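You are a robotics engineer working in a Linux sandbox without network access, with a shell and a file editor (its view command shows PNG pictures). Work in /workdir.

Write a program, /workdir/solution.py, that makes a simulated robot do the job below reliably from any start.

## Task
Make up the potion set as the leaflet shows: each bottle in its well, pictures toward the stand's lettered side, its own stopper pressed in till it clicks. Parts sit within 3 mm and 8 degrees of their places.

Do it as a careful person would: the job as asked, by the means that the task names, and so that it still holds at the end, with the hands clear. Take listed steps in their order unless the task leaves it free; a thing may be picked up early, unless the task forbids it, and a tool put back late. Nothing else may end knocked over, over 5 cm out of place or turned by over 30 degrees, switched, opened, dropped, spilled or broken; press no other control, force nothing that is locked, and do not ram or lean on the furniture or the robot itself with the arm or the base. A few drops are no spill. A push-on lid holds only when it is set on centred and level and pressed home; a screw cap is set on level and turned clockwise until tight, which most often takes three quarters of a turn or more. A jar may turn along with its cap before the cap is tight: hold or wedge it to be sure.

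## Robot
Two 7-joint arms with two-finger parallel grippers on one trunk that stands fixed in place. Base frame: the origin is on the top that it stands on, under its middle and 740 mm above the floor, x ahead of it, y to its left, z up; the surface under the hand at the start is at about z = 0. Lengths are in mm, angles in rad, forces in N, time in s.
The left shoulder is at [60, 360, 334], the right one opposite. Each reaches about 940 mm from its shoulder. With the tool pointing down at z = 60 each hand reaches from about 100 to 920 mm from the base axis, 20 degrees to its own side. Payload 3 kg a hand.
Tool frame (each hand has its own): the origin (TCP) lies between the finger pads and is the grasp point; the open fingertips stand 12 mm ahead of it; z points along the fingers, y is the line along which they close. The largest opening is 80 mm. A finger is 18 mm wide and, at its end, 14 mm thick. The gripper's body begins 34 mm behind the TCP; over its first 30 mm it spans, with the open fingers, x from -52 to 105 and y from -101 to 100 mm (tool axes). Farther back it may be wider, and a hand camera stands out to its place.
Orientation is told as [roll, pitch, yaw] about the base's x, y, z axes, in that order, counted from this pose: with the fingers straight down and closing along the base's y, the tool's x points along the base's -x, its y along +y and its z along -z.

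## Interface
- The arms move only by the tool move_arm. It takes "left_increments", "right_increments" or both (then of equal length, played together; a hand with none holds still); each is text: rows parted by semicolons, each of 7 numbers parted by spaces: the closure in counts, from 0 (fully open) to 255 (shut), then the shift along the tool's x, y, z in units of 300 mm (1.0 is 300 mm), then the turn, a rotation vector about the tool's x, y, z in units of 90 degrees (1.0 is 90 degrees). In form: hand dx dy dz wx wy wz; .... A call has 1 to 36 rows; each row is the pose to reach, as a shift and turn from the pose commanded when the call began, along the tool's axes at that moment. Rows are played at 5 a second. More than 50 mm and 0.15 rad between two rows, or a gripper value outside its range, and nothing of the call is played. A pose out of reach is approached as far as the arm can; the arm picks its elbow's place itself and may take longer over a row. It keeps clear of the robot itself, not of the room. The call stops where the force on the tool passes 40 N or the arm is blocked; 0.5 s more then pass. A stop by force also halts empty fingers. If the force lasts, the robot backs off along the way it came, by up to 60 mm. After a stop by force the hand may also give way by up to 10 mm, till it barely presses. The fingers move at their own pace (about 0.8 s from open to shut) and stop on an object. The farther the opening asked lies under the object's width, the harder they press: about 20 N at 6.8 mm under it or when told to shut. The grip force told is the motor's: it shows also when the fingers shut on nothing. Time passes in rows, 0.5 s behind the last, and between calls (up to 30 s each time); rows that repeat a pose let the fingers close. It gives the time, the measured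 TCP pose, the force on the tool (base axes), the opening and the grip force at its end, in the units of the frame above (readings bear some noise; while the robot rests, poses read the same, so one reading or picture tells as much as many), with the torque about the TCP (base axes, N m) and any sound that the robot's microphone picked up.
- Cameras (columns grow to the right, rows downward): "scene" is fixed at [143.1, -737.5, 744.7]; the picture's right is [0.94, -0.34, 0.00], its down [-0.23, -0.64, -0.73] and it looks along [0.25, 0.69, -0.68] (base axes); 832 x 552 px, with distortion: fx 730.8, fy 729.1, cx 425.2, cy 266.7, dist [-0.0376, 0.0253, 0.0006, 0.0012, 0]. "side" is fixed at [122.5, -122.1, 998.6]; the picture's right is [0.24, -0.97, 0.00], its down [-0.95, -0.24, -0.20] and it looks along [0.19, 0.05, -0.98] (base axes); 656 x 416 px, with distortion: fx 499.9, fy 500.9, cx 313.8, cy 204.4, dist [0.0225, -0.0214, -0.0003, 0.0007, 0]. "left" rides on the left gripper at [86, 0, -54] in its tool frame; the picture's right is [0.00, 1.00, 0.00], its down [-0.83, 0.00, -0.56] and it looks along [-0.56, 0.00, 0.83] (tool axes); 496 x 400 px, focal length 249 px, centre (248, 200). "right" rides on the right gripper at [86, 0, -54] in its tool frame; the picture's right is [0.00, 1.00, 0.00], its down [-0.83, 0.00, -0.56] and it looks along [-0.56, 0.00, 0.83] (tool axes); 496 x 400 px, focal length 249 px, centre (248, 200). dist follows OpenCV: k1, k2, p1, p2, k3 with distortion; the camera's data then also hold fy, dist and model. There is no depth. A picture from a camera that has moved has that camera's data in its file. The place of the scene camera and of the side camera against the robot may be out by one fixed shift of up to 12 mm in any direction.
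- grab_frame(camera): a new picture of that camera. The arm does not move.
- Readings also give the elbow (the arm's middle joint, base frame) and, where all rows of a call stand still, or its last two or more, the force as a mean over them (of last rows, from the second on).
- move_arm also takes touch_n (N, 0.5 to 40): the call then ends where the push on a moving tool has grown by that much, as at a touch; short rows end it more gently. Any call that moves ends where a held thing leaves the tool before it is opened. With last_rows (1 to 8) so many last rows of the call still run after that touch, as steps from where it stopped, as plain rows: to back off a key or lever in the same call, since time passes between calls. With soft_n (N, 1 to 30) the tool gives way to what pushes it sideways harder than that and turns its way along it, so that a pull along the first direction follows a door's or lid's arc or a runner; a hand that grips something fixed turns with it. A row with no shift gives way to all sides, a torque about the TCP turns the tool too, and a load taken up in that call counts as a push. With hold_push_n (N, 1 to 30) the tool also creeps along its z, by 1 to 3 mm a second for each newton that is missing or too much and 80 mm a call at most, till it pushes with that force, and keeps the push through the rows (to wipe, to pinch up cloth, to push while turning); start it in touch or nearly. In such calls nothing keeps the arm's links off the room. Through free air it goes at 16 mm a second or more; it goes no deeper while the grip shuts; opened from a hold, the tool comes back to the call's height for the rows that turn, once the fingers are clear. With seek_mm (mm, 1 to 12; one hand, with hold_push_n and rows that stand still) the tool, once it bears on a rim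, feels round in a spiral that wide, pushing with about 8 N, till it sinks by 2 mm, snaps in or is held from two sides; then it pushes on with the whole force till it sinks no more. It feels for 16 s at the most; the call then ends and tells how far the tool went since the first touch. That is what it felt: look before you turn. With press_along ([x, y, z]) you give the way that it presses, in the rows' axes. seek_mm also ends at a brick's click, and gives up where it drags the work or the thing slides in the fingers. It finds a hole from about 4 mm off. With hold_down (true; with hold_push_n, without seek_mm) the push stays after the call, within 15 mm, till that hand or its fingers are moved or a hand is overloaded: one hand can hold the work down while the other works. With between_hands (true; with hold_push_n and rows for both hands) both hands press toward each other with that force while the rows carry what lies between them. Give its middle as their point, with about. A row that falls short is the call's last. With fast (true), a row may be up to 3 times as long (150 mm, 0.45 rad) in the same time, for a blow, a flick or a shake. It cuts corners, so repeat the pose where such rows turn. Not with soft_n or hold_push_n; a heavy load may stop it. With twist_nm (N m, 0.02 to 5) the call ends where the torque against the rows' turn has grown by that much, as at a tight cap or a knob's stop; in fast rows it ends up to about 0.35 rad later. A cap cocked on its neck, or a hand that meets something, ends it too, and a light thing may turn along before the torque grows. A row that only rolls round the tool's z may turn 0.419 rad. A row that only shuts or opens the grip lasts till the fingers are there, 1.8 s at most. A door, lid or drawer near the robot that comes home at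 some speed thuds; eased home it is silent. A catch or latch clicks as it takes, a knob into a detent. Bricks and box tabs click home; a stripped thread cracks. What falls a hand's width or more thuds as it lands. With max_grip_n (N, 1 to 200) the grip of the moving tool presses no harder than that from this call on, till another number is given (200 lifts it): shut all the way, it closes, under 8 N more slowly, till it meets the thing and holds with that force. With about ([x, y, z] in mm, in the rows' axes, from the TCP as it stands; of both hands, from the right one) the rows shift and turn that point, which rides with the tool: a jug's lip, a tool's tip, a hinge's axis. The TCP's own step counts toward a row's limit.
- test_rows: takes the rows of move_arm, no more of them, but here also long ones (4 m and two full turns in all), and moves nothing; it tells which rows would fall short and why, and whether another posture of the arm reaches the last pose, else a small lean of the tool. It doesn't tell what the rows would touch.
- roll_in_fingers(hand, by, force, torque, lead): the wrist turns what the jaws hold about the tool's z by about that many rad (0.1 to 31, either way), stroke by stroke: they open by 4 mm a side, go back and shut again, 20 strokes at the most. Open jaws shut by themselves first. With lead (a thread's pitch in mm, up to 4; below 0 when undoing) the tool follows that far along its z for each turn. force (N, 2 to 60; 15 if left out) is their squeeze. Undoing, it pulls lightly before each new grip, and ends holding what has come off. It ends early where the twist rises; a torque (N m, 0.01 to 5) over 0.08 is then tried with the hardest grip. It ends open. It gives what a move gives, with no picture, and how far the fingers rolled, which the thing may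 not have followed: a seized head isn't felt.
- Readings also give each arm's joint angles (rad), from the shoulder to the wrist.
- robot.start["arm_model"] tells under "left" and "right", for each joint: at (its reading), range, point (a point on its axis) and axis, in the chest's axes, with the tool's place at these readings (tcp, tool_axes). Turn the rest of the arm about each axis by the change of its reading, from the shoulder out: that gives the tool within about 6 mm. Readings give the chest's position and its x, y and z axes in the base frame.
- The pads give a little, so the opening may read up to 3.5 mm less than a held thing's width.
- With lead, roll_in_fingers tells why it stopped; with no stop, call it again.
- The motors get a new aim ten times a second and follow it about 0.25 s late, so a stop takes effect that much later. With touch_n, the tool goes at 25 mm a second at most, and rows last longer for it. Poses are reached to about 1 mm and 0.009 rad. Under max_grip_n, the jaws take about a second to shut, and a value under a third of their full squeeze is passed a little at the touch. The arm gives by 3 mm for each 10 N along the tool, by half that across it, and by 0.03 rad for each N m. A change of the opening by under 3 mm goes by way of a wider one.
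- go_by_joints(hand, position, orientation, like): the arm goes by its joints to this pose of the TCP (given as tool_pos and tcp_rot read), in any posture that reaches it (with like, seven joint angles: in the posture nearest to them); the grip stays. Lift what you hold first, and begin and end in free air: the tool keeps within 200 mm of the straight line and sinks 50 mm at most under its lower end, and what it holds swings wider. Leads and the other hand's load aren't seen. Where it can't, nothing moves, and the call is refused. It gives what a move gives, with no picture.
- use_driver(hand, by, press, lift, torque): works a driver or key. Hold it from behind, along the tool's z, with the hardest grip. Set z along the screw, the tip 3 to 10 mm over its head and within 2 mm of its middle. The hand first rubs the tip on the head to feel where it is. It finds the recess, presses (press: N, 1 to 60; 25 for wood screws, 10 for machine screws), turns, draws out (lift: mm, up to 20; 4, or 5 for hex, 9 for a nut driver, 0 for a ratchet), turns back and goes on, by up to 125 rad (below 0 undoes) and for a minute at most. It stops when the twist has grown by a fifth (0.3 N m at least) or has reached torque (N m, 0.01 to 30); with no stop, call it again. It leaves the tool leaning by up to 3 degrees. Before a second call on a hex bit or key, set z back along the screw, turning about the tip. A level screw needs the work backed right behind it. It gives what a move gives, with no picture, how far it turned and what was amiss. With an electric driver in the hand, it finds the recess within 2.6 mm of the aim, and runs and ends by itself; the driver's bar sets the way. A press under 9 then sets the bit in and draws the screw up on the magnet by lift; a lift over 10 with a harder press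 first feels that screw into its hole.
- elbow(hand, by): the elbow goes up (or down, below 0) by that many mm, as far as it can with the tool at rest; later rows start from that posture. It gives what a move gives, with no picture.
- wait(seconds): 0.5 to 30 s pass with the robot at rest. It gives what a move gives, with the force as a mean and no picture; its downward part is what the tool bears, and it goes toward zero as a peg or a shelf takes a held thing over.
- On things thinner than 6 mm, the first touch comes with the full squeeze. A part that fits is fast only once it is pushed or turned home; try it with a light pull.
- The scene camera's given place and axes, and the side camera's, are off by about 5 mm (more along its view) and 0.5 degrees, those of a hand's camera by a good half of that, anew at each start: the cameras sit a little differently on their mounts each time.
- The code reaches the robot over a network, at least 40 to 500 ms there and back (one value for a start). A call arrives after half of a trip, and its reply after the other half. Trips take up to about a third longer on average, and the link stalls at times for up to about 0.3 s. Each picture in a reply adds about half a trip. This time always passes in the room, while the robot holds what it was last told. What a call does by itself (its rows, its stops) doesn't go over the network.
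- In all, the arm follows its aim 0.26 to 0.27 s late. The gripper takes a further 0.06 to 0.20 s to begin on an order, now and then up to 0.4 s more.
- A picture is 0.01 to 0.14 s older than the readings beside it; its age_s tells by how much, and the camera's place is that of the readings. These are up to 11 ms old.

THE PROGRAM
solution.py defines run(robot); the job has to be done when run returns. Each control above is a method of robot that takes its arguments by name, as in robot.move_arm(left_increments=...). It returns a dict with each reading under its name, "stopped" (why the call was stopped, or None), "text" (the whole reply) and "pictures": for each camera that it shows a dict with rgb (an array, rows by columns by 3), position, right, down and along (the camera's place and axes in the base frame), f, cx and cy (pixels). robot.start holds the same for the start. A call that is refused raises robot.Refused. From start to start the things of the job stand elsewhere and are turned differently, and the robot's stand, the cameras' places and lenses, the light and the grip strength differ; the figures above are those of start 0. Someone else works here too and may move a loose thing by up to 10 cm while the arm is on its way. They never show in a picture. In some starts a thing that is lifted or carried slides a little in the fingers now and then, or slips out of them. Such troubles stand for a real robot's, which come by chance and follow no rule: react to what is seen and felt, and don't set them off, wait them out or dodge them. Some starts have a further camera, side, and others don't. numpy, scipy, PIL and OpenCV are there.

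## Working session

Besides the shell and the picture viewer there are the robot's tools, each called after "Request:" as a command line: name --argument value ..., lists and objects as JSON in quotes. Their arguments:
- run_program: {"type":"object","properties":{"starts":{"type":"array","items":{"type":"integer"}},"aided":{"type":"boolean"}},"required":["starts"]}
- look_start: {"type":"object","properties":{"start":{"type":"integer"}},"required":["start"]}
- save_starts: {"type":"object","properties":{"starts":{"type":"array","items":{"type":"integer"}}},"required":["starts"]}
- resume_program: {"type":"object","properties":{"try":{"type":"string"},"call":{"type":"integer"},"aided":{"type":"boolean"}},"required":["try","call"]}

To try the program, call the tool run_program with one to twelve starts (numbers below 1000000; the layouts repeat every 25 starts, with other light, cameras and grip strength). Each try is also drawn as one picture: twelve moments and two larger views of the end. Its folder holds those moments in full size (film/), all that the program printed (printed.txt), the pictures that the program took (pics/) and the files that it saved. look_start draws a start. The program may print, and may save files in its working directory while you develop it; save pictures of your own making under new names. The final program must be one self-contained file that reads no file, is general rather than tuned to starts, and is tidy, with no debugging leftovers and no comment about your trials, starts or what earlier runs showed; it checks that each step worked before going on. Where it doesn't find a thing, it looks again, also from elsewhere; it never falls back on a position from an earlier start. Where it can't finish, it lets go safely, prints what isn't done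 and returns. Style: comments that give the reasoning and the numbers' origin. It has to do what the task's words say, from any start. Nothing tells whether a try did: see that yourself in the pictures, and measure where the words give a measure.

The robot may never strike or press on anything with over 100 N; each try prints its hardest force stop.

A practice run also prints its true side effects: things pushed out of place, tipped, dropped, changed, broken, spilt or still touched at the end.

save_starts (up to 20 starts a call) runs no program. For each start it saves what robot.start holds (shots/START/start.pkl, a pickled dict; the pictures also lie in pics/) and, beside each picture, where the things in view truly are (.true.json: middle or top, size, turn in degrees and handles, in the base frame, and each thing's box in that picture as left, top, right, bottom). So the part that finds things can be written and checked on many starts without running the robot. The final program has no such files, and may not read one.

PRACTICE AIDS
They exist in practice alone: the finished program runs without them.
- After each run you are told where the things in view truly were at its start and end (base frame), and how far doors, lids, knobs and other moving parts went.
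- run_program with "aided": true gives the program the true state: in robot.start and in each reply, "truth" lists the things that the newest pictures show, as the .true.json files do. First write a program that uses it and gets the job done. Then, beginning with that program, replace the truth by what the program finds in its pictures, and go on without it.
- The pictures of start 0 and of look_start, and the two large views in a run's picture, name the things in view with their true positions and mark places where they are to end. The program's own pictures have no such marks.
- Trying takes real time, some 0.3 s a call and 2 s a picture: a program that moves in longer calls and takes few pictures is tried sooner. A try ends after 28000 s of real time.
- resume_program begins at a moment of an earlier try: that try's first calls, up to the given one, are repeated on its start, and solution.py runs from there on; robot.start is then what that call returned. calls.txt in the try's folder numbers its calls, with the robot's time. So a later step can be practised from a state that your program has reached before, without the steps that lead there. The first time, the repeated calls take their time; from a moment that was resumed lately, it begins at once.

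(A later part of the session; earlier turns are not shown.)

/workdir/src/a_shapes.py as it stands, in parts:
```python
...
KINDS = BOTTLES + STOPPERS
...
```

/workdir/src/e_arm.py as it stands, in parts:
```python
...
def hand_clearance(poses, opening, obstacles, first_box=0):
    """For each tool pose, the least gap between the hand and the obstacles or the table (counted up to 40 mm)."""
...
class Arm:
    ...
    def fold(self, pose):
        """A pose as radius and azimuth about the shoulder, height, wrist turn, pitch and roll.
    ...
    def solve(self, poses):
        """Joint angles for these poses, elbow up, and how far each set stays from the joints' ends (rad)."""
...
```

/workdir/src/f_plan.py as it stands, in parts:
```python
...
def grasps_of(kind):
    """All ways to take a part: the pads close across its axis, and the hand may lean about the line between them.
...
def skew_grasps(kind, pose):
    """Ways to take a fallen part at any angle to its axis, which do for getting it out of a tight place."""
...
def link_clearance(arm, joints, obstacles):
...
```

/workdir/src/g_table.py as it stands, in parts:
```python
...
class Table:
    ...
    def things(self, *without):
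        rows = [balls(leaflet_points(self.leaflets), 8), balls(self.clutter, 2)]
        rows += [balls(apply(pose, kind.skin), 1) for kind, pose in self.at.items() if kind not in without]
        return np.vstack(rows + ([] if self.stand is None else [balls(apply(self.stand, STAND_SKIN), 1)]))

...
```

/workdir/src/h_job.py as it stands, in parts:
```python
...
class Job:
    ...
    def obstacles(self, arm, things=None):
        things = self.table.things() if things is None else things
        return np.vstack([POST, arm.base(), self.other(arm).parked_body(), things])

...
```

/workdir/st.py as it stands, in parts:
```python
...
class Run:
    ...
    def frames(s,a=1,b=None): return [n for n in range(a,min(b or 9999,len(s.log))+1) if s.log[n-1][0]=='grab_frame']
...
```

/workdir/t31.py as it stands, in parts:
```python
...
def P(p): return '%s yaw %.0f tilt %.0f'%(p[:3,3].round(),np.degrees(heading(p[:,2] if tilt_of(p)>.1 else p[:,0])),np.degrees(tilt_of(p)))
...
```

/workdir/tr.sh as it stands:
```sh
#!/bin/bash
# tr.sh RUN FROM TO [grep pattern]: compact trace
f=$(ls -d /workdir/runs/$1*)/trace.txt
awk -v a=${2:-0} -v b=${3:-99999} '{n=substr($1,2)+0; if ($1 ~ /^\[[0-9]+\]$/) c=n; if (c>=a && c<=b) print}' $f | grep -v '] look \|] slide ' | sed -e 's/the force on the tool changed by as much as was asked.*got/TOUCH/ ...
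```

```bash
cd /workdir && cat src/e_arm.py && cat st.py t31.py t47.py
```

```text
# ------------------------------------------------------------------ the arms

class Setback(Exception):
    """A step did not go as it should; the job looks again and carries on."""


def tool_pose(position, yaw=0.0, pitch=0.0, roll=0.0):
    """Pitch above 0 raises the camera's side of the hand; at yaw 0 the camera looks along +x."""
    return frame(Rotation.from_euler('xyz', [roll, pitch, yaw]).as_matrix() * [-1, 1, -1], position)


def raised(pose, by):
    return shift(0, 0, by) @ pose


def hand_boxes(opening):
    """The hand as boxes in the tool frame: (least corner, greatest corner).  The first two are the fingertips."""
    inner = opening / 2
    fingers = [[(-half, inner, front), (half, inner + thick, back)]
               for half, thick, front, back in ((9, 14, -6, 12), (10, 20, -14, -6), (10.5, 26, -34, -14))]
    mirrored = [[(a[0], -b[1], a[2]), (b[0], -a[1], b[2])] for a, b in fingers]
    return np.array([box for pair in zip(fingers, mirrored) for box in pair] + [
        [(-22, -101, -105), (22, 101, -34)],   # body
        [(-7, 40, -120), (7, 107, -68)],       # its cable
        [(-52, -18, -80), (-20, 18, -40)],     # the block behind it
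        [(70, -16, -80), (106, 16, -42)],      # camera
        [(20, -16, -100), (100, 16, -68)],     # its strut
        [(-42, -90, -144), (42, -20, -106)],   # the last link's handle
        [(-48, -32, -250), (48, 32, -95)],     # the last link, as two crossed boxes
        [(-32, -48, -250), (32, 48, -95)]], float)


def balls(points, radius):
    """Obstacles are rows of x, y, z and a radius."""
    return np.c_[points, np.full(len(points), radius)]


def rod(a, b, radius):
    return balls(np.linspace(a, b, 2 + int(2 * length(np.subtract(b, a)) / radius)), radius)


def to_fence(middles, halves):
    """The gap between boxes or balls and the bounds of the arms' space: the table, and 240 mm beside the arms' bases.

    The room beyond is not looked at, and may have a lamp or a wall.
    """
    return (np.minimum(middles - [-260, -600, 0], [900, 680, 2000] - middles) - halves).min(-1)


def hand_clearance(poses, opening, obstacles, first_box=0):
    """For each tool pose, the least gap between the hand and the obstacles or the table (counted up to 40 mm)."""
    poses, boxes = np.asarray(poses), hand_boxes(opening)
    middles, halves = boxes.mean(1), (boxes[:, 1] - boxes[:, 0]) / 2
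    gaps = to_fence(apply_each(poses, middles), halves @ np.abs(poses[:, :3, :3]).transpose(0, 2, 1))
    # The table's height is known well, so the fingertips may come closer to it than to anything else.
    gaps = np.minimum(np.minimum(4 * gaps[:, :2].min(1), gaps[:, 2:].min(1)), 40)
    places, radii = obstacles[:, :3].T.copy(), obstacles[:, 3]
    within = np.add.outer([130, 162, 171], radii)  # 40 mm round all the boxes
    for i, pose in enumerate(poses):
        local = pose[:3, :3].T @ (places - pose[:3, 3:])
        near = np.all(np.abs(local - [[18], [0], [-119]]) < within, 0)
        if near.any():
            beyond = np.abs(local[:, None, near] - middles.T[:, first_box:, None]) - halves.T[:, first_box:, None]
            distance = np.sqrt((np.maximum(beyond, 0) ** 2).sum(0)) + np.minimum(beyond.max(0), 0)
            gaps[i] = min(gaps[i], (distance - radii[near]).min())
    return gaps


# The post between the arms: its foot, its neck, its bracket and its slanting pole.
POST = np.vstack([balls(np.c_[CIRCLE * 39, np.full(len(CIRCLE), z)], 16) for z in (10, 30)]
                 + [rod((0, 0, 40), (0, 0, 75), 42), balls(lattice(np.arange(-110, 62, 19), [-15, 0, 15], [97]), 15),
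                    rod((0, 0, 110), (-100, 0, 530), 30)])


class Arm:
    """One arm with its gripper and camera.  It moves along given poses; planning is the job's."""

    def __init__(self, robot, side):
        self.robot, self.side, self.reading = robot, side, robot.start
        self.sign = 1 if side == 'left' else -1
        model = robot.start['arm_model'][side]
        chest = frame(np.array(robot.start['chest axes']).T, robot.start['chest position'])
        self.zero, self.limits = np.array(model['at']), np.array(model['range'])
        self.points, self.axes = apply(chest, model['point']), np.array(model['axis']) @ chest[:3, :3].T
        self.zero_tool = chest @ frame(np.array(model['tool_axes']).T, model['tcp'])
        self.camera = Camera()
        self.order = 80.0     # the opening last asked for; 0 grips
        self.clicked = False  # set by the sound of a stopper going home
        # High enough for the other arm to work underneath, and over the table: beside it there may be a wall or a lamp.
        self.park = tool_pose((300, 420 * self.sign, 570), -0.8 * self.sign)
        self.hub = tool_pose((360, 110 * self.sign, 240), -0.7 * self.sign)

    # ---- readings

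    def ask(self, control, **arguments):
        """A sound is told in one reply only, so every call goes through here."""
        try:
            reply = getattr(self.robot, control)(**arguments)
        except self.robot.Refused as refusal:
            raise Setback(f'the robot refused {control}: {refusal}') from refusal
        self.clicked |= any(word in str(reply.get('heard')) for word in ('snap', 'click'))
        return reply

    @property
    def pose(self):
        roll, pitch, yaw = self.reading[self.side + '_tcp_rot']
        return tool_pose(self.reading[self.side + '_tool_pos'], yaw, pitch, roll)

    @property
    def opening(self):
        return self.reading[self.side + '_gripper_width']

    @property
    def push(self):
        """How hard the tool presses down."""
        return self.reading[self.side + '_wrist_force'][2]

    def look(self):
        picture = self.ask('grab_frame', camera=self.side)['pictures'][self.side]
        return View(self.camera, picture, self.opening)

    # ---- kinematics

    def fold(self, pose):
        """A pose as radius and azimuth about the shoulder, height, wrist turn, pitch and roll.

        The wrist turn is the yaw less the azimuth; the last joint gives it 164
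        degrees either way from a middle 45 degrees inward.  A straight line in
        these numbers keeps off both the arm's own base and that joint's ends.
        """
        offset = pose[:2, 3] - self.points[0, :2]
        roll, pitch, yaw = Rotation.from_matrix(pose[:3, :3] * [-1, 1, -1]).as_euler('xyz')
        middle = -self.sign * TURN / 8
        return np.array([length(offset), heading(offset), pose[2, 3],
                         middle + wrap(yaw - heading(offset) - middle), pitch, roll])

    def unfold(self, numbers):
        radius, azimuth, z, wrist, pitch, roll = numbers
        x, y = self.points[0, :2] + radius * np.array([np.cos(azimuth), np.sin(azimuth)])
        return tool_pose((x, y, z), azimuth + wrist, pitch, roll)

    def forward(self, joints):
        """For rows of joint angles: the tool's axes and place, and a point and the axis of each joint."""
        turn, move = np.tile(np.eye(3), (len(joints), 1, 1)), np.zeros((len(joints), 3))
        points, axes = [], []
        for point, axis, angles in zip(self.points, self.axes, (joints - self.zero).T):
            points.append(turn @ point + move)
            axes.append(turn @ axis)
            turn = turn @ Rotation.from_rotvec(np.outer(angles, axis)).as_matrix()
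            move = points[-1] - turn @ point
        return (turn @ self.zero_tool[:3, :3], turn @ self.zero_tool[:3, 3] + move,
                np.stack(points, 1), np.stack(axes, 1))

    def solve(self, poses):
        """Joint angles for these poses, elbow up, and how far each set stays from the joints' ends (rad)."""
        change = np.array([self.fold(pose) for pose in poses]) - self.fold(self.zero_tool)
        joints = np.tile(self.zero, (len(poses), 1))
        joints[:, 0] += change[:, 1] * np.sign(self.axes[0, 2])
        joints[:, 6] += change[:, 3] * np.sign(self.axes[6, 2])
        for _ in range(24):
            turn, tip, points, axes = self.forward(joints)
            miss = np.c_[(poses[:, :3, 3] - tip) / 300,
                         Rotation.from_matrix(poses[:, :3, :3] @ turn.transpose(0, 2, 1)).as_rotvec()]
            slopes = np.concatenate([np.cross(axes, tip[:, None] - points) / 300, axes], 2)
            damped = slopes.transpose(0, 2, 1) @ slopes + 0.003 * np.eye(6)
            step = (slopes @ np.linalg.solve(damped, miss[..., None]))[..., 0]
            joints += step / np.maximum(1, np.abs(step).max(1, keepdims=True) / 0.25)
        spare = np.minimum(joints - self.limits[:, 0], self.limits[:, 1] - joints)
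        spare[:, 3] = np.minimum(spare[:, 3], joints[:, 3] - 0.65)  # the elbow is straight at 0.47
        return joints, np.where(length(miss) < 0.01, spare.min(1), -1)

    def links(self, joints):
        """Balls round the forearm and the wrist, for rows of joint angles."""
        _, _, points, _ = self.forward(joints)
        elbow, wrist, last = points[:, 3], points[:, 5], points[:, 6]
        middles = np.stack([elbow + (wrist - elbow) * share for share in (0, 0.3, 0.55, 0.8, 1)] + [last], 1)
        return np.concatenate([middles, np.broadcast_to([[75], [70], [65], [75], [75], [60]], (len(joints), 6, 1))], 2)

    def base(self):
        """The column, the housing behind it and the edges of the foot plate."""
        x, y, z = self.points[0]
        rear = [rod((x - 95, y + side * aside, height), (x - 22, y + side * aside, height), radius)
                for side in (-1, 1) for aside, height, radius in ((32, 50, 52), (82, 3, 18))]
        return np.vstack([rod((x, y, 0), (x, y, 50), 75), rod((x, y, 50), (x, y, z), 66), *rear])

    def parked_body(self):
        """The parked arm as the other one sees it; the last ball holds the hand with its camera."""
        joints = self.solve(self.park[None])[0]
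        _, tip, points, axes = self.forward(joints)
        shoulder, across = points[0, 1], 70 * axes[0, 1]
        return np.vstack([self.base(), rod(shoulder - across, shoulder + across, 55), rod(shoulder, points[0, 3], 55),
                          balls(self.links(joints)[0, :, :3], 55), balls(tip + 80 * UP, 130)])

    # ---- moving

    def rows(self, start, poses):
        counts, turn, rows = round(255 * (1 - self.order / 80)), np.zeros(3), []
        for pose in poses:
            short = turn_between(start, pose)  # past half a turn, the way round has to stay the same
            turn = min(short, short - TURN * unit(short), key=lambda way: length(way - turn))
            step = np.r_[(inverse(start) @ pose)[:3, 3] / 300, turn / (TURN / 4)]
            rows.append(f'{counts} ' + ' '.join(f'{value:.6f}' for value in step))
        return {self.side + '_increments': '; '.join(rows)}

    def reached(self, poses):
        """How many of these poses in a row the robot's own check lets the tool pass through."""
        try:
            short = re.search(r'fall short: row (\d+)', self.ask('test_rows', **self.rows(self.pose, poses))['text'])
        except Setback:
            return 0
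        return int(short[1]) - 1 if short else len(poses)

    def is_at(self, pose):
        return length(self.pose[:3, 3] - pose[:3, 3]) < 6 and length(turn_between(self.pose, pose)) < 0.04

    def play(self, poses, start=None, **options):
        """Go through these poses, 0.2 s each.  Gives why the robot stopped, or None.

        Rows count from the commanded pose, which friction keeps a few mm from
        the true one; counting them from the measured pose takes that offset out.
        """
        start = self.pose if start is None else start
        for first in range(0, len(poses), 36):
            batch = poses[first:first + 36]
            self.reading = self.ask('move_arm', **self.rows(start, batch), **options)
            if self.reading['stopped']:
                return self.reading['stopped']
            start = batch[-1]
        return None

    def slide(self, goal, step=15.0, start=None, **options):
        """A straight move in steps of at most so many mm."""
        start = self.pose if start is None else start
        move = step_between(start, goal)
        count = 1 + int(max(length(move[:3]) / step, length(move[3:]) / 0.1))
        return self.play([start @ nudge(move * k / count) for k in range(1, count + 1)], start, **options)

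    def rise(self, by, step, **options):
        return self.slide(raised(self.pose, by), step, **options)

    @property
    def twisted(self):
        """The robot picks the elbow's place, and over many moves it winds the upper arm toward its stops."""
        return abs(self.reading[self.side + '_joint angles'][2]) > 1.2

    def swing(self, pose):
        """Go by the joints to a pose in free air, into the posture with the elbow on top."""
        roll, pitch, yaw = Rotation.from_matrix(pose[:3, :3] * [-1, 1, -1]).as_euler('xyz')
        with suppress(Setback):
            self.reading = self.ask('go_by_joints', hand=self.side, position=pose[:3, 3].tolist(),
                                    orientation=[roll, pitch, yaw], like=self.solve(pose[None])[0][0].tolist())

    def set_opening(self, opening):
        self.order = float(np.clip(opening, 0, 80))
        self.play([self.pose] * 2)

    def sweep(self, start, goal, step):
        """Poses from start to goal round the shoulder, easing in and out; step is the longest in mm."""
        a, b = self.fold(start), self.fold(goal)
        way = length(np.array([b[0] - a[0], (b[1] - a[1]) * max(a[0], b[0]), b[2] - a[2]]))
        angle = length(np.array([b[1] - a[1] + b[3] - a[3], b[4] - a[4], b[5] - a[5]]))
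        rows = max(way / step, angle / (0.0033 * step))
        count = int(np.ceil(rows)) + 2 if rows > 0.01 else 0
        speeds = np.minimum(np.minimum(np.arange(count) + 1, count - np.arange(count)), 3)
        return [self.unfold(a + (b - a) * share) for share in np.cumsum(speeds) / max(speeds.sum(), 1)]
"""state(run, call) -> table (saved state at or before that call), view(n)"""
exec(open('/workdir/replay.py').read())
class Run:
    def __init__(s,name):
        s.dir=glob.glob(f'/workdir/runs/{name}*')[0]; s.start,s.log=pickle.load(open(s.dir+'/log.pkl','rb')); s.states=pickle.load(open(s.dir+'/states.pkl','rb'))
        st=s.states[max(s.states)]; s.cams={h:Camera(nudge(c[0]) if c[0].ndim==1 else c[0],*c[1:]) for h,c in st['cams'].items()}
    def view(s,n):
        h=s.log[n-1][1]['camera']; p=s.log[n-1][2]['pictures'][h]
        w=([l[2][h+'_gripper_width'] for l in s.log[:n] if l[0]=='move_arm' and not isinstance(l[2],str)] or [80])[-1]
        v=View(s.cams[h],dict(p,rgb=cv2.imdecode(p['rgb'],1)),w); v.call=n; return v
    def frames(s,a=1,b=None): return [n for n in range(a,min(b or 9999,len(s.log))+1) if s.log[n-1][0]=='grab_frame']
    def truth(s,n,kind,exact=False):
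        for l in s.log[(n-1 if exact else 0):n][::-1]:
            for t in (l[2].get('truth') or [] if not isinstance(l[2],str) else []):
                if (kind_of(t['name']) is kind) if kind!='stand' else 'stand' in t['name']: return t
    def job(s,n):
        c=max(k for k in s.states if k<=n); st=s.states[c]
        class R: pass
        r=R(); r.start=dict(s.start); r.Refused=KeyError
        job=Job(r); tb=job.table; K={k.name:k for k in KINDS}
        for a in job.arms:
            a.camera=s.cams[a.side]; a.reading=[l[2] for l in s.log[:c] if l[0] in('move_arm','go_by_joints') and not isinstance(l[2],str)][-1]
        tb.stand,tb.leaflets,tb.clutter=st['stand'],st['leaflets'],st['clutter']
        tb.at={K[k]:p for k,p in st['at'].items()}; tb.sure={K[k] for k in st['sure']}; tb.seated={K[k] for k in st['seated']}
        job.arm=[a for a in job.arms if a.side==st['arm']][0]; job.call=c
        return job
def crop(v,point,half_mm=35,size=200,layer=None):
    c=v.project(np.array([point]))[0]; half=half_mm*v.focal/v.depth(np.array(point)); k=size/2/half
    M=np.array([[k,0,size/2-k*c[0]],[0,k,size/2-k*c[1]]])
    src=v.raw[:,:,::-1].copy() if layer is None else np.uint8(np.dstack([v.layer(layer)*255]*3))
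    im=cv2.warpAffine(src,M,(size,size),flags=cv2.INTER_CUBIC); cv2.putText(im,str(v.call),(2,12),0,.45,(0,255,255),1); return im
def sheet(ims,cols,name='v/a.png'):
    ims=list(ims); ims+=[ims[0]*0]*(-len(ims)%cols); cv2.imwrite('/workdir/'+name,np.vstack([np.hstack(ims[i:i+cols]) for i in range(0,len(ims),cols)]))
exec(open('st.py').read())
from itertools import islice
def P(p): return '%s yaw %.0f tilt %.0f'%(p[:3,3].round(),np.degrees(heading(p[:,2] if tilt_of(p)>.1 else p[:,0])),np.degrees(tilt_of(p)))
def show(job,k,ready,n=4):
    t=time.time(); pose=job.table.at[k]; print(k.name,P(pose))
    pl=Planner(k,job.table,{a:job.obstacles(a,job.table.things(k)) for a in job.arms})
    for m in islice(pl.choices(ready,job.arm,job.failures),n):
        t1=time.time(); take,give=pose@m.grasp.tool,m.goal@m.grasp.tool
        c=pl.carry(m)
        print('    ',m.arm.side,'%.1f'%m.cost,m.final,'w',m.grasp.width,'h',m.grasp.height,'gc %.1f'%m.grasp.cost,'take',np.degrees(m.arm.fold(take)[3:5]).round(),'give',np.degrees(m.arm.fold(give)[3:5]).round(),P(m.goal),'carry',c and len(c),'%.1f s + %.1f'%(t1-t,time.time()-t1)); t=time.time()
        job.failures+=[(m.arm,take),(m.arm,give)]
if __name__=='__main__':
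    show(Run('020_start18').job(166),BOTTLES[0],True,8)
    show(Run('020_start18').job(487),BOTTLES[0],False)
    show(Run('020_start18').job(588),BOTTLES[0],False)
    show(Run('020_start23').job(74),BOTTLES[0],True)
    show(Run('017_start23').job(202),STOPPERS[0],True,8)
    show(Run('017_start18').job(140),BOTTLES[0],False)
    print(sorted(Run('020_start23').states)[:5])
exec(open('t31.py').read().split("if __name__")[0])
r=Run('023_start5'); print(sorted(r.states))
for c,k in ((110,1),(215,2),(400,3)):
    job=r.job(c); print(job.call); show(job,BOTTLES[k],True,2)
for c,k in ((523,0),(550,1),(580,2),(603,3)):
    job=r.job(c); print(job.call); show(job,STOPPERS[k],True,2)
```

```bash
cd /workdir && cat src/h_job.py
```

```text
# ------------------------------------------------------------------- the job

# Camera places (x, y, z) and pitches that together show all the table within reach, each bit at least twice.
SURVEY = {'left': [(300, 270, 380, 0), (300, 70, 380, 0), (260, 30, 340, 0.6), (170, 120, 330, 0.7),
                   (260, 230, 340, 0.6)],
          'right': [(300, -330, 380, 0), (300, -130, 380, 0), (260, -100, 340, 0.6), (170, -140, 330, 0.7),
                    (260, -300, 340, 0.6)]}
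TOUCH = 4.0  # well above the force reading's noise of 0.6 N
ATTEMPTS = (16, 6)  # for each part; a bottle that falls in a tight place takes five, and may fall again
ARM_STIFFNESS = 2.6  # N for each mm that the tool is pushed up
FINGERTIPS = [(-9, 0, 12), (9, 0, 12)]  # their two edges, in the tool frame


class Astray(Setback):
    """Only the part at hand has moved, so a look round its last place will do."""


class Stuck(Setback):
    """The hand can't get at the part as things stand."""


def apart_from(views, point):
    """A cost for each direction from the point that favours sides it has not been seen from, and steep views."""
    taken = [unit(view.pose[:3, 3] - point) for view in views]
    return lambda ways: sum(12 * np.exp(-(length(ways - way) / 0.6) ** 2) for way in taken) + 5 * (1 - ways[:, 2])


class Job:
    def __init__(self, robot):
        self.arms = [Arm(robot, 'left'), Arm(robot, 'right')]
        self.arm = self.arms[1]  # the one at work; the other is parked
        self.table = Table()
        self.lost = True         # whether the table needs a survey
        self.stuck = False       # whether the last step found no way to its part
        self.attempts = {}       # how many steps each part has left
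        self.load = None         # the part in the hand
        self.held = None         # its pose in the tool frame
        self.origin = None       # where it was taken from
        self.failures = []       # arms and tool poses that did not work for the part at hand
        self.put_aside = set()   # the parts that were moved to make room
        self.free = set()        # those that the set will not shut in, as of the last survey

    # ---- getting about

    def other(self, arm):
        return self.arms[arm is self.arms[0]]

    def obstacles(self, arm, things=None):
        things = self.table.things() if things is None else things
        return np.vstack([POST, arm.base(), self.other(arm).parked_body(), things])

    def check(self, stop):
        """A move must have run to its end, with the part still in the hand."""
        kind = self.load
        if kind and self.arm.opening < 10:
            self.load = None
            raise Setback(f'the {kind.name} slipped from the fingers')
        if stop:
            raise Setback(f'the {self.arm.side} arm stopped: {stop}')

    def travel(self, goal, then=()):
        """Go to the goal by a clear way, if the arm can also reach the poses after it.  Gives whether it went."""
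        arm = self.arm
        load = None if self.load is None else apply(self.held, self.load.skin)
        beyond = 0  # ways that got there, but not on from there
        for way in routes(arm, arm.pose, goal, max(arm.opening, arm.order), self.obstacles(arm), load):
            rows = thinned(way, 36 - len(then))
            reached = arm.reached(rows + list(then))
            if reached < len(rows) + len(then):
                beyond += reached >= len(rows) - 2
                if beyond > 1:
                    break
                continue
            # The robot places the elbow row by row, so the very rows are checked too, one call's worth at a time.
            for first in range(0, len(way), 36):
                batch = way[first:first + 36]
                if arm.reached(batch) < len(batch):
                    break
                self.check(arm.play(batch))
            else:
                return arm.is_at(way[-1])
            if first:  # the other ways begin where the arm no longer is
                break
        return False

    def untwist(self):
        """Going by the joints swings the hand about, so it begins at the hub or above the leaflets."""
        arm = self.arm
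        if self.travel(arm.hub) or self.travel(raised(arm.pose, max(0, 320 - arm.pose[2, 3]))):
            arm.swing(arm.hub)

    def park(self):
        arm = self.arm
        if not arm.is_at(arm.park):
            self.untwist()
            if arm.is_at(arm.hub):
                arm.swing(arm.park)
        if not (arm.is_at(arm.park) or self.travel(arm.park)):
            raise Setback(f'the {arm.side} arm has no way out')

    def use(self, arm):
        """Make this arm the one at work, in a posture that leaves its joints room.  The hands are empty."""
        if arm is not self.arm:
            self.park()
            self.arm = arm
            arm.swing(arm.hub)
        elif arm.twisted:
            self.untwist()

    def look_at(self, point, wish, arms=None, distances=(190, 250)):
        """Take a picture of a point; wish gives a cost for each direction from the point to the camera."""
        poses = viewpoints(point, distances)
        eyes = (poses @ HAND_CAMERA)[:, :3, 3] - point
        options = []
        for arm in arms or self.arms:
            turning = np.abs([arm.fold(pose)[3] for pose in poses] - arm.fold(arm.pose)[3])
            costs = (wish(unit(eyes)) + length(eyes) / 100 + 0.7 * turning + 6 * (arm is not self.arm)
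                     + 25 * hidden(poses, point) + discomfort(arm, poses, 80, self.obstacles(arm), 12))
            options += [(costs[i], arm, poses[i]) for i in np.argsort(costs)[:24:4] if np.isfinite(costs[i])]
        for _, arm, pose in sorted(options, key=lambda option: option[0]):
            self.use(arm)
            if self.travel(pose):
                return arm.look()
        raise Setback('there is no place to look from')

    # ---- finding things

    def survey(self):
        """Look over the whole table with both hands, and find everything on it."""
        table, views = self.table, []
        for arm in sorted(self.arms, key=lambda arm: arm is not self.arm):
            self.use(arm)
            arm.order, own = 80.0, []
            for *eye, pitch in SURVEY[arm.side]:
                if self.travel(tool_pose(eye, 0, pitch) @ shift(*-HAND_CAMERA[:3, 3])):
                    own.append(arm.look())
            if not arm.camera.calibrated:
                balance(arm.camera, own)
            views += own
        table.leaflets = table.leaflets or find_leaflets(views)
        if not table.take_stand(views):
            raise Setback('the stand is not to be seen')
        for arm in sorted(self.arms, key=lambda arm: arm is not self.arm):
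            if not arm.camera.calibrated:
                views += self.calibrate(arm, [view for view in views if view.camera is arm.camera])
        table.take_parts(views)
        self.free.clear()
        table.clutter = find_clutter(views, table.bodies() + [apply(table.stand, STAND_CORNERS)], table.leaflets)

    def calibrate(self, arm, views):
        """Find how the arm's camera sits on its mount, from three more pictures of the stand from different sides."""
        centre, more = apply(self.table.stand, [0, 0, STAND_TOP]), []
        for _ in range(3):
            more.append(self.look_at(centre, apart_from(more, centre), [arm], (230,)))
        arm.camera.calibrated = True
        stand, agree, visible = fit_stand(views + more, self.table.stand, (7, 4, 2, 1.5), (), arm.camera)
        if agree < 0.4 * visible:
            arm.camera.mount, arm.camera.calibrated = frame(), False
            raise Setback('the stand is not where it was')
        self.table.move_stand(stand)
        return more

    def find(self, kind):
        """Make sure of a loose part with close pictures from several sides, and follow it if it has moved."""
        table, views = self.table, []
        near = point = middle_of(kind, table.at[kind])
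        for _ in range(6):
            # A part that was pushed may be 100 mm away, so the first pictures are from farther off.
            views.append(self.look_at(point, apart_from(views, point), distances=(240 if len(views) < 2 else 180,)))
            if len(views) > 1:
                table.search(kind, views[-4:], table.at.get(kind), near)
                point = middle_of(kind, table.at[kind]) if kind in table.at else near
                if kind in table.sure and (len(views) > 3 or tilt_of(table.at[kind]) < 0.1):
                    return
        table.at.pop(kind, None)
        table.mistaken[kind].append(near)
        raise Setback(f'the {kind.name} is not to be seen')

    def follow(self, kind, view):
        if not self.table.follow(kind, view):
            raise Astray(f'the {kind.name} is not where it was')

    def find_label(self, kind, looks, expected=False):
        """Look at a bottle from new sides until it is clear where its picture is, and turn its frame to suit.

        With expected, it is looked for first where the frame has it now.  Gives whether it was found.
        """
        table = self.table
        for look in range(looks + 1):
            turn, turns, odds = table.label(kind)
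            if turn is not None:
                table.at[kind] = table.at[kind] @ spin('z', turn)
            if turn is not None or look == looks:
                return turn is not None
            odds = odds * (1 + 20 * expected * (np.abs(wrap(turns)) < 0.3))
            sides = np.array([-(table.at[kind] @ spin('z', turn))[:3, 1] for turn in turns])
            middle = middle_of(kind, table.at[kind])
            apart = apart_from([view for view in table.shown[kind] if view.depth(middle) < 280], middle)

            def wish(ways, sides=sides, odds=odds, apart=apart):
                return -25 * ramp(ways @ sides.T, 0.25, 0.75) @ odds / odds.sum() + 0.3 * apart(ways)

            self.follow(kind, self.look_at(middle, wish))

    # ---- making room, and getting at a part

    def tightness(self, kind, table):
        """How hard it is to get the hand round a part at all, on this table."""
        grasps = grasps_of(kind)
        poses = table.at[kind] @ np.array([grasp.tool for grasp in grasps])
        opening = min(grasp.width for grasp in grasps if grasp.cost < 4) + 2 * FINGER_GAP
        return min(discomfort(arm, poses, opening, self.obstacles(arm, table.things(kind))).min() for arm in self.arms)

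    def in_the_way(self, kind, stuck):
        """A part that has to be put aside first, or None.

        That is one which the growing set would shut in or, if this part is stuck, its nearest loose neighbour.
        """
        table = self.table
        others = [other for other in table.loose() if other is not kind and other not in self.put_aside]

        def distance(other, pose):
            return length((table.at[other] - pose)[:2, 3])

        for other in others:
            if other not in self.free and min(distance(other, table.home(bottle)) for bottle in BOTTLES) < 150:
                if self.tightness(other, table.ahead(other)) > max(2.5, self.tightness(other, table) + 1):
                    return other
                self.free.add(other)
        near = [other for other in others if stuck and distance(other, table.at[kind]) < 130]
        return min(near, key=lambda other: distance(other, table.at[kind]), default=None)

    def approach(self, kind, ready):
        """Bring the open hand over the part, for the best move that can be carried through."""
        planner = Planner(kind, self.table, {arm: self.obstacles(arm, self.table.things(kind)) for arm in self.arms})
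        for move in planner.choices(ready, self.arm, self.failures):
            arm, take, give = move.arm, planner.pose @ move.grasp.tool, move.goal @ move.grasp.tool
            carry = planner.carry(move)
            if carry:
                self.use(arm)
                arm.order = move.opening
                if self.travel(raised(take, HOVER), [take, *thinned(carry, 12), give, raised(give, HOVER + 20)]):
                    return move
            self.failures += [(arm, take), (arm, give)]
        raise Stuck(f'there is no way to take the {kind.name}')

    # ---- taking

    def come_down(self, aim, heights):
        """Come down in stages, with a picture and a correction before each; aim gives the tool's goal from a picture.

        Friction puts the arm up to 1.5 mm aside as it starts to sink, so only a
        correction made on the way down holds.  Gives whether the tool touched anything.
        """
        for height in heights:
            view = self.arm.look()
            stop = self.arm.slide(raised(aim(view), height), 4, view.tool, touch_n=TOUCH)
            self.check(None)
            if stop:
                return True
        return False

    def take(self, kind, move):
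        arm, table, grasp = self.arm, self.table, move.grasp

        def aim(view):
            self.follow(kind, view)
            return table.at[kind] @ grasp.tool

        self.failures.append((arm, table.at[kind] @ grasp.tool))  # until it has worked
        if self.come_down(aim, (HOVER - 8, 15, 0)):
            raise Astray(f'the fingers met something on the way to the {kind.name}')
        view = arm.look()
        off = (inverse(aim(view)) @ view.tool)[:3, 3]
        if length(off) > 7:  # a joint at its end makes the arm fall short without a stop
            raise Astray(f'the fingers did not get round the {kind.name}')
        arm.set_opening(0)
        # The pads give by about 1 mm.  A fallen part may also turn between them, which is no matter on a free spot.
        lenient = not move.final and tilt_of(table.at[kind]) > 0.5
        if arm.opening < 12 if lenient else abs(arm.opening - grasp.width + 1) > 3:
            arm.set_opening(move.opening)
            raise Astray(f'the fingers did not close on the {kind.name} as they should')
        # The pads centre the part and square it up; along them it stays where it was seen.
        self.load, self.held = kind, shift(-off[0], 0, -off[2]) @ inverse(grasp.tool)
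        self.origin = replace(move, goal=table.at.pop(kind), final=False)
        table.sure.discard(kind)
        self.check(arm.rise(LIFT + (WELL_DEPTH if self.origin.goal[2, 3] > 2 else 0), 7))
        if self.in_hand(arm.look()) > LIFT / 2:
            raise Astray(f'the {kind.name} slid in the fingers')

    def fit_held(self, view, drop=0, swing=0.0):
        """Fit the held part, starting so much lower.  Gives the fit's merit, its support and the part's pose."""
        kind, hiders, up = self.load, self.table.bodies(), view.tool[2, :3]
        ahead = unit(np.cross([0, 1, 0], up))
        slack, reaches = ((2, 0.5, 4, swing, swing, swing), (9, 6, 3, 1.5, 1)) if swing else (
            (0.6, 0.3, 4, 0.02, 0.035, 0.04), (6, 3, 1.5, 1))
        held, support = fit_part([view], kind, shift(*-drop * up) @ self.held, slack,
                                 frame(np.c_[ahead, np.cross(up, ahead), up]), reaches, hiders, held=True)
        # Seen from above, an outline that is too low still finds edges, but leaves some of the colour outside.
        mask = view.free(in_front(view, hiders, (view.tool @ held)[:3, 3]))
        return support + likeness([view], [mask], kind, view.tool @ held) - 0.08 * (drop > 0), support, held

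    def in_hand(self, view):
        """Measure the held part again.  Gives how far it has moved in the fingers.

        A part slides down under its weight, a little or all the way to its top, and seldom swings.  One picture
        tells distance poorly, so the measure is taken only if the foot has moved across the line of sight, or turned.
        """
        before = self.held[:3, 3]
        _, support, held = max((self.fit_held(view, drop) for drop in (0, 7, 14, 21, 28)), key=score_of)
        across = length(np.cross(held[:3, 3] - before, unit(before - HAND_CAMERA[:3, 3])))
        if support > 0.35 and (across > 1.3 or abs(turn_between(self.held, held)[2]) > rad(2.5)):
            self.held = held
        return length(self.held[:3, 3] - before)

    def has_swung(self, view):
        """Whether the held part is clearly askew, as a round head can get.  It would jam in its neck or well."""
        merit, _, held = self.fit_held(view, swing=0.3)
        return merit > self.fit_held(view)[0] + 0.5 and held[:3, 2] @ self.held[:3, 2] < np.cos(rad(8))

    # ---- placing

    def measure_home(self, kind, view):
        """Measure the stand again, or the bottle that a stopper is for."""
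        table = self.table
        carried = bodies_of(kind, view.tool @ self.held)
        if kind.is_bottle:
            if table.follow_stand([view], carried) is False:
                raise Setback('the stand is not where it was')
        else:
            under = PARTNER[kind]
            # A bottle has 0.8 mm of play in its well, and each press shifts the light stand a little.
            pose, support = fit_part([view], SUNK[under], table.at[under], (1, 1, 1e-3, 1e-6, 1e-6, 1e-6), None,
                                     (4, 2, 1, 1), table.bodies(under) + carried)
            if support < 0.33:
                raise Setback(f'the {under.name} is not where it was')
            table.at[under] = pose
        return table.home(kind)

    def press(self):
        """Press a stopper that is in its neck until it clicks.  From 20 N on it would slide between the pads."""
        arm = self.arm
        for _ in range(8):
            if arm.clicked or arm.push > 15:
                break
            arm.rise(-2, 1)
        if arm.push > 3:
            arm.rise(arm.push / ARM_STIFFNESS, 2)
        return arm.clicked

    def press_home(self, opening):
        """Press; fingertips that may have come down on the bottle's lip take hold again 4 mm higher."""
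        arm = self.arm
        if not self.press() and apply(inverse(self.held), FINGERTIPS)[:, 2].min() < PLUG_LENGTH + 3:
            part = arm.pose @ self.held
            arm.set_opening(opening)
            arm.rise(4, 2)
            arm.set_opening(0)
            self.held = inverse(arm.pose) @ part
            self.check(None)
            self.press()
        return arm.clicked

    def insert(self, kind, move):
        """Lower the held part into its well or neck.  Gives its pose there."""
        arm, table = self.arm, self.table
        turn, goal = inverse(table.home(kind)) @ move.goal, move.goal
        depth = depth_of(kind)

        def aim(view):
            nonlocal goal
            self.in_hand(view)
            if self.has_swung(view):
                raise Astray(f'the {kind.name} has swung in the fingers')
            goal = self.measure_home(kind, view) @ turn
            return goal @ inverse(self.held)

        def short():
            return (arm.pose @ self.held)[2, 3] - goal[2, 3]

        def sink():
            """Gives whether the part went home."""
            arm.rise(-short() - 5, 1.5, touch_n=TOUCH)
            self.check(None)
            if short() < -3.5 and not arm.clicked:
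                raise Setback(f'the {kind.name} met nothing where it should sit')
            inside = short() < 0.55 * depth
            return inside if kind.is_bottle else arm.clicked or (inside and self.press_home(move.opening))

        arm.clicked = False
        for _ in range(3):
            self.come_down(aim, depth + np.array([9, 5, 2.5]))
            if sink():
                return goal
            # It bears on the rim, so the robot feels round for the hole.
            arm.play([arm.pose] * 2, hold_push_n=10, seek_mm=3, press_along=(-arm.pose[2, :3]).tolist())
            if sink():
                return goal
            self.check(arm.rise(depth + 12 - short(), 5))
        self.failures.append((arm, goal @ move.grasp.tool))
        raise Setback(f'the {kind.name} does not go in')

    def lower(self, by):
        """Go down until the held part touches.  The fingertips stay off the table, where they would jam on opening."""
        self.arm.rise(-min(by, apply(self.arm.pose, FINGERTIPS)[:, 2].min() - 2.5), 1.5, touch_n=TOUCH)

    def set_down(self, move):
        """Lower the held part onto the table."""
        def aim(view):
            self.in_hand(view)
            return move.goal @ inverse(self.held)

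        self.come_down(aim, [6])
        self.lower((self.arm.pose @ self.held)[2, 3] - move.goal[2, 3] + 5)
        self.check(None)
        return move.goal

    def place(self, kind, move):
        arm, table = self.arm, self.table
        if not self.travel(raised(move.goal @ inverse(self.held), move.entry(kind))):
            raise Setback(f'there is no way to carry the {kind.name}')
        table.at[kind] = self.insert(kind, move) if move.final else self.set_down(move)
        table.shown[kind] = []
        if move.final:
            table.seated.add(kind)
        arm.set_opening(move.opening)
        self.load = None
        self.check(arm.rise(HOVER, 10))
        if move.final and kind.is_bottle:
            self.inspect(kind)

    def inspect(self, kind):
        """Check that a bottle is down in its well with its picture to the front; if not, it counts as loose again."""
        table, view = self.table, self.arm.look()
        table.follow_stand([view])
        if not table.sits(kind, view):
            table.seated.discard(kind)
            raise Setback(f'the {kind.name} is not down in its well, or the stand has moved')
        table.follow(kind, view)
        # The stand's front may face an arm's base; the picture's place is then known from before the move only.
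        with suppress(Astray):
            self.find_label(kind, 1, expected=True)
        # 8 degrees are allowed, and the picture's direction is measured to about 2.
        # Only the round bottle can be a little off: the other wells hold theirs straight.
        if length(turn_between(table.at[kind], table.stand)) > rad(25 if kind.flats else 5.5):
            table.seated.discard(kind)

    # ---- the whole job

    def bring(self, kind, aside=False):
        """One move of a part: to its place if it is ready for that, else to a free spot."""
        table = self.table
        if kind not in table.sure:
            self.find(kind)
        # Where a fallen bottle's picture is shows best once it stands in the open.
        ready = not aside and (not kind.is_bottle or (tilt_of(table.at[kind]) < 0.1 and self.find_label(kind, 5)))
        move = self.approach(kind, ready)
        self.take(kind, move)
        self.place(kind, move)
        self.failures.clear()
        if kind not in table.seated:
            self.find(kind)

    def back_off(self):
        """After a setback: put back what the hand holds, and rise clear of everything."""
        with suppress(Setback):
            if self.load:
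                self.place(self.load, self.origin)
        arm = self.arm
        with suppress(Setback):
            if self.load:
                self.lower(np.inf)
                arm.set_opening(self.origin.opening)
                self.load = None
            arm.rise(max(0, 130 - arm.pose[2, 3]), 15)

    def attempt(self, kind):
        """One step toward a part's place: a survey, a move of what is in its way, or a move of its own."""
        table, other = self.table, None
        stuck, self.stuck = self.stuck, False
        try:
            if self.lost or kind not in table.at:
                self.survey()
            self.lost = False
            if kind is not self.next_part():  # the survey has shown that an earlier step is undone
                return
            if kind not in table.at:
                raise Setback(f'the {kind.name} is not to be seen')
            other = self.in_the_way(kind, stuck)
            if other:
                self.put_aside.add(other)
            self.bring(other or kind, aside=bool(other))
        except (Setback, ValueError) as setback:  # the latter comes of a fit to pictures that show nothing
            print(f'Setback: {setback}.')
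            table.sure.discard(other or kind)
            self.lost, self.stuck = not isinstance(setback, Astray), isinstance(setback, Stuck)
            self.back_off()

    def next_part(self):
        """The first part in the leaflet's order that is not in place, and has not been given up."""
        seated = self.table.seated
        return next((kind for kind in KINDS if kind not in seated and self.attempts[kind] > 0
                     and (kind.is_bottle or PARTNER[kind] in seated)), None)

    def work(self):
        """Seat all parts.  One that was given up gets a second turn at the end, when the table is emptier."""
        for attempts in ATTEMPTS:
            self.attempts = dict.fromkeys(KINDS, attempts)
            while kind := self.next_part():
                self.attempt(kind)
                self.attempts[kind] -= 1

    def begin(self):
        """Both hands start over the table: they rise above everything on it, and one makes room for the other."""
        with suppress(Setback):
            for arm in self.arms:
                arm.rise(max(0, 370 - arm.pose[2, 3]), 35)
            self.travel(self.arm.park)
            self.use(self.other(self.arm))

    def finish(self):
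        with suppress(Setback):
            self.park()
        undone = [kind.name for kind in KINDS if kind not in self.table.seated]
        print('Not in place: ' + ', '.join(undone) + '.' if undone else 'The potion set is made up.')


def run(robot):
    job = Job(robot)
    job.begin()
    job.work()
    job.finish()
```

```bash
cd /workdir && cat > t71.py <<'EOF'
exec(open('t31.py').read().split("if __name__")[0])
r=Run('032_start3007'); print(sorted(r.states))
job=r.job(465); k=[k for k in KINDS if 'eye' in k.name][0]
print({kk.name:P(p) for kk,p in job.table.at.items()}); print(job.table.stand[:3,3])
pose=job.table.at[k]
for name,gs in (('plain',grasps_of(k)),('skew',skew_grasps(k,pose))):
    tools=np.array([pose@g.tool for g in gs])
    for a in job.arms:
        ob=job.obstacles(a,job.table.things(k))
        lev=(tools[:,2,2]<-0.25)&(np.abs(tools[:,2,1])<0.2)
        j,sp=a.solve(tools[lev])
        hc=np.array([hand_clearance(t[None],g.width+10,ob)[0] for t,g,l in zip(tools,gs,lev) if l])
        lc=link_clearance(a,j,ob)
        print(name,a.side,len(gs),'level',lev.sum(),'reach',(sp>-0.08).sum(),'hand',(hc>2).sum(),'best hand',hc.max().round(1),'links',(lc>2).sum(),'all',((sp>-0.08)&(hc>2)&(lc>2)).sum())
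        for i in np.argsort(-hc)[:5]:
            print('    ',np.degrees(a.fold(tools[lev][i])[3:6]).round(),hc[i].round(1),sp[i].round(2),lc[i].round())
EOF
python3 t71.py; ls runs/032_start3007*; ls runs/032_start3007*/film
```

```text
[82, 110, 148, 183, 227, 266, 310, 344, 369, 394, 399, 465, 530, 593, 656, 719, 782, 845, 910, 973, 1036, 1099, 1164, 1227, 1290, 1353, 1378, 1441, 1504, 1569, 1632, 1695]
{'six-sided bottle': '[283.  34.   4.] yaw -88 tilt 0', 'oval bottle': '[286. -77.   4.] yaw -87 tilt 0', 'crystal stopper': '[283.  34.  65.] yaw 2 tilt 0', 'round bottle': '[283. -20.   4.] yaw -83 tilt 0', 'toadstool stopper': '[283. -20.  65.] yaw -23 tilt 0', 'square bottle': '[ 288. -132.    4.] yaw -87 tilt 0', 'pumpkin stopper': '[358. 188.   0.] yaw -0 tilt 0', 'eyeball stopper': '[87.  3. 10.] yaw 113 tilt 89'}
[285.05 -49.04   0.  ]
plain left 1104 level 40 reach 29 hand 0 best hand -24.0 links 8 all 0
     [-160.   59.   -0.] -24.0 0.13 5.0
     [-160.   69.   -0.] -24.4 0.13 -11.0
     [-160.   59.   -0.] -27.6 0.14 4.0
     [-160.   69.   -0.] -28.0 0.14 -13.0
     [-160.   49.   -0.] -31.4 0.17 8.0
plain right 1104 level 40 reach 36 hand 0 best hand -24.0 links 4 all 0
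     [25. 59. -0.] -24.0 0.98 4.0
     [25. 69. -0.] -24.4 0.86 -11.0
     [25. 59. -0.] -27.6 0.98 4.0
     [25. 69. -0.] -28.0 0.86 -13.0
     [25. 49. -0.] -31.4 0.93 1.0
skew left 216 level 216 reach 171 hand 0 best hand -1.4 links 16 all 0
     [130.  50.  -0.] -1.4 0.27 22.0
     [115.  50.  -0.] -1.9 0.34 22.0
     [-215.   50.    0.] -1.9 -2.69 22.0
     [100.  50.  -0.] -3.5 0.4 22.0
     [-199.   50.   -0.] -3.5 -2.69 22.0
skew right 216 level 216 reach 178 hand 0 best hand -1.4 links 20 all 0
     [-41.  50.  -0.] -1.4 0.88 22.0
     [-56.  50.  -0.] -1.9 0.79 22.0
     [-26.  50.   0.] -1.9 0.95 22.0
     [-71.  50.  -0.] -3.5 0.69 22.0
     [-12.  50.  -0.] -3.5 1.0 22.0
calls.txt
film
film.png
log.pkl
pics
printed.txt
solution.py
states.pkl
trace.txt
00_0s.png
01_46s.png
02_140s.png
03_227s.png
04_361s.png
05_561s.png
06_882s.png
07_1102s.png
08_1366s.png
09_1704s.png
10_2213s.png
11_2605s.png
```

```bash
cd /workdir && python3 t64.py 032_start3007 'eyeball stopper' $(python3 - <<'EOF'
exec(open('/workdir/st.py').read())
r=Run('032_start3007'); print(*r.frames(400,470)[-6:])
EOF
) ; cat t64.py | head -30; W=170 ./tr.sh 032_start3007 340 470 'bring|approach|SETB|seek|moved [1-9]'
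```

```text
449 [([79.0, 21.0, 10.0], -161.0, 89), ([285.0, -49.0, 10.0], -87.0, 0)]
453 [([79.0, 21.0, 10.0], -161.0, 89), ([285.0, -49.0, 10.0], -87.0, 0)]
457 [([79.0, 21.0, 10.0], -161.0, 89), ([285.0, -49.0, 10.0], -87.0, 0)]
461 [([79.0, 21.0, 10.0], -161.0, 89), ([285.0, -49.0, 10.0], -87.0, 0)]
465 [([79.0, 21.0, 10.0], -161.0, 89), ([285.0, -49.0, 10.0], -87.0, 0)]
469 [([79.0, 21.0, 10.0], -161.0, 89), ([285.0, -49.0, 10.0], -87.0, 0)]
exec(open('/workdir/st.py').read())
import sys
r=Run(sys.argv[1]); ims=[]
for n in map(int,sys.argv[3:]):
    v=r.view(n); im=v.raw[:,:,::-1].copy(); cv2.putText(im,str(n),(4,16),0,.6,(0,255,255),2); ims.append(im)
    print(n,[ (t['centre'],t['yaw'],t.get('tilt')) for t in (r.truth(n,kind_of(sys.argv[2]),True),r.truth(n,'stand',True)) if t])
sheet(ims,3)
[344] == bring crystal stopper {'aside': False}
[347] approach crystal stopper left cost 2.7 final True width 21 height 16 lean -10 goal [280.97 33.05 65. ] yaw 2.2 tilt 0.0
[369] == bring toadstool stopper {'aside': False}
[372] approach toadstool stopper left cost 2.6 final True width 26 height 30 lean -10 goal [283.33 -22.92 65. ] yaw -23.6 tilt 0.0
[394] == bring eyeball stopper {'aside': False}
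[397] approach eyeball stopper left cost 3.9 final True width 23 height 24 lean -20 goal [285.68 -78.71 65. ] yaw 2.9 tilt 0.0
[398] SETBACK the eyeball stopper is not where it was
[399] == bring eyeball stopper {'aside': False}
[418] SETBACK there is no way to take the eyeball stopper
[465] == bring eyeball stopper {'aside': False}
```

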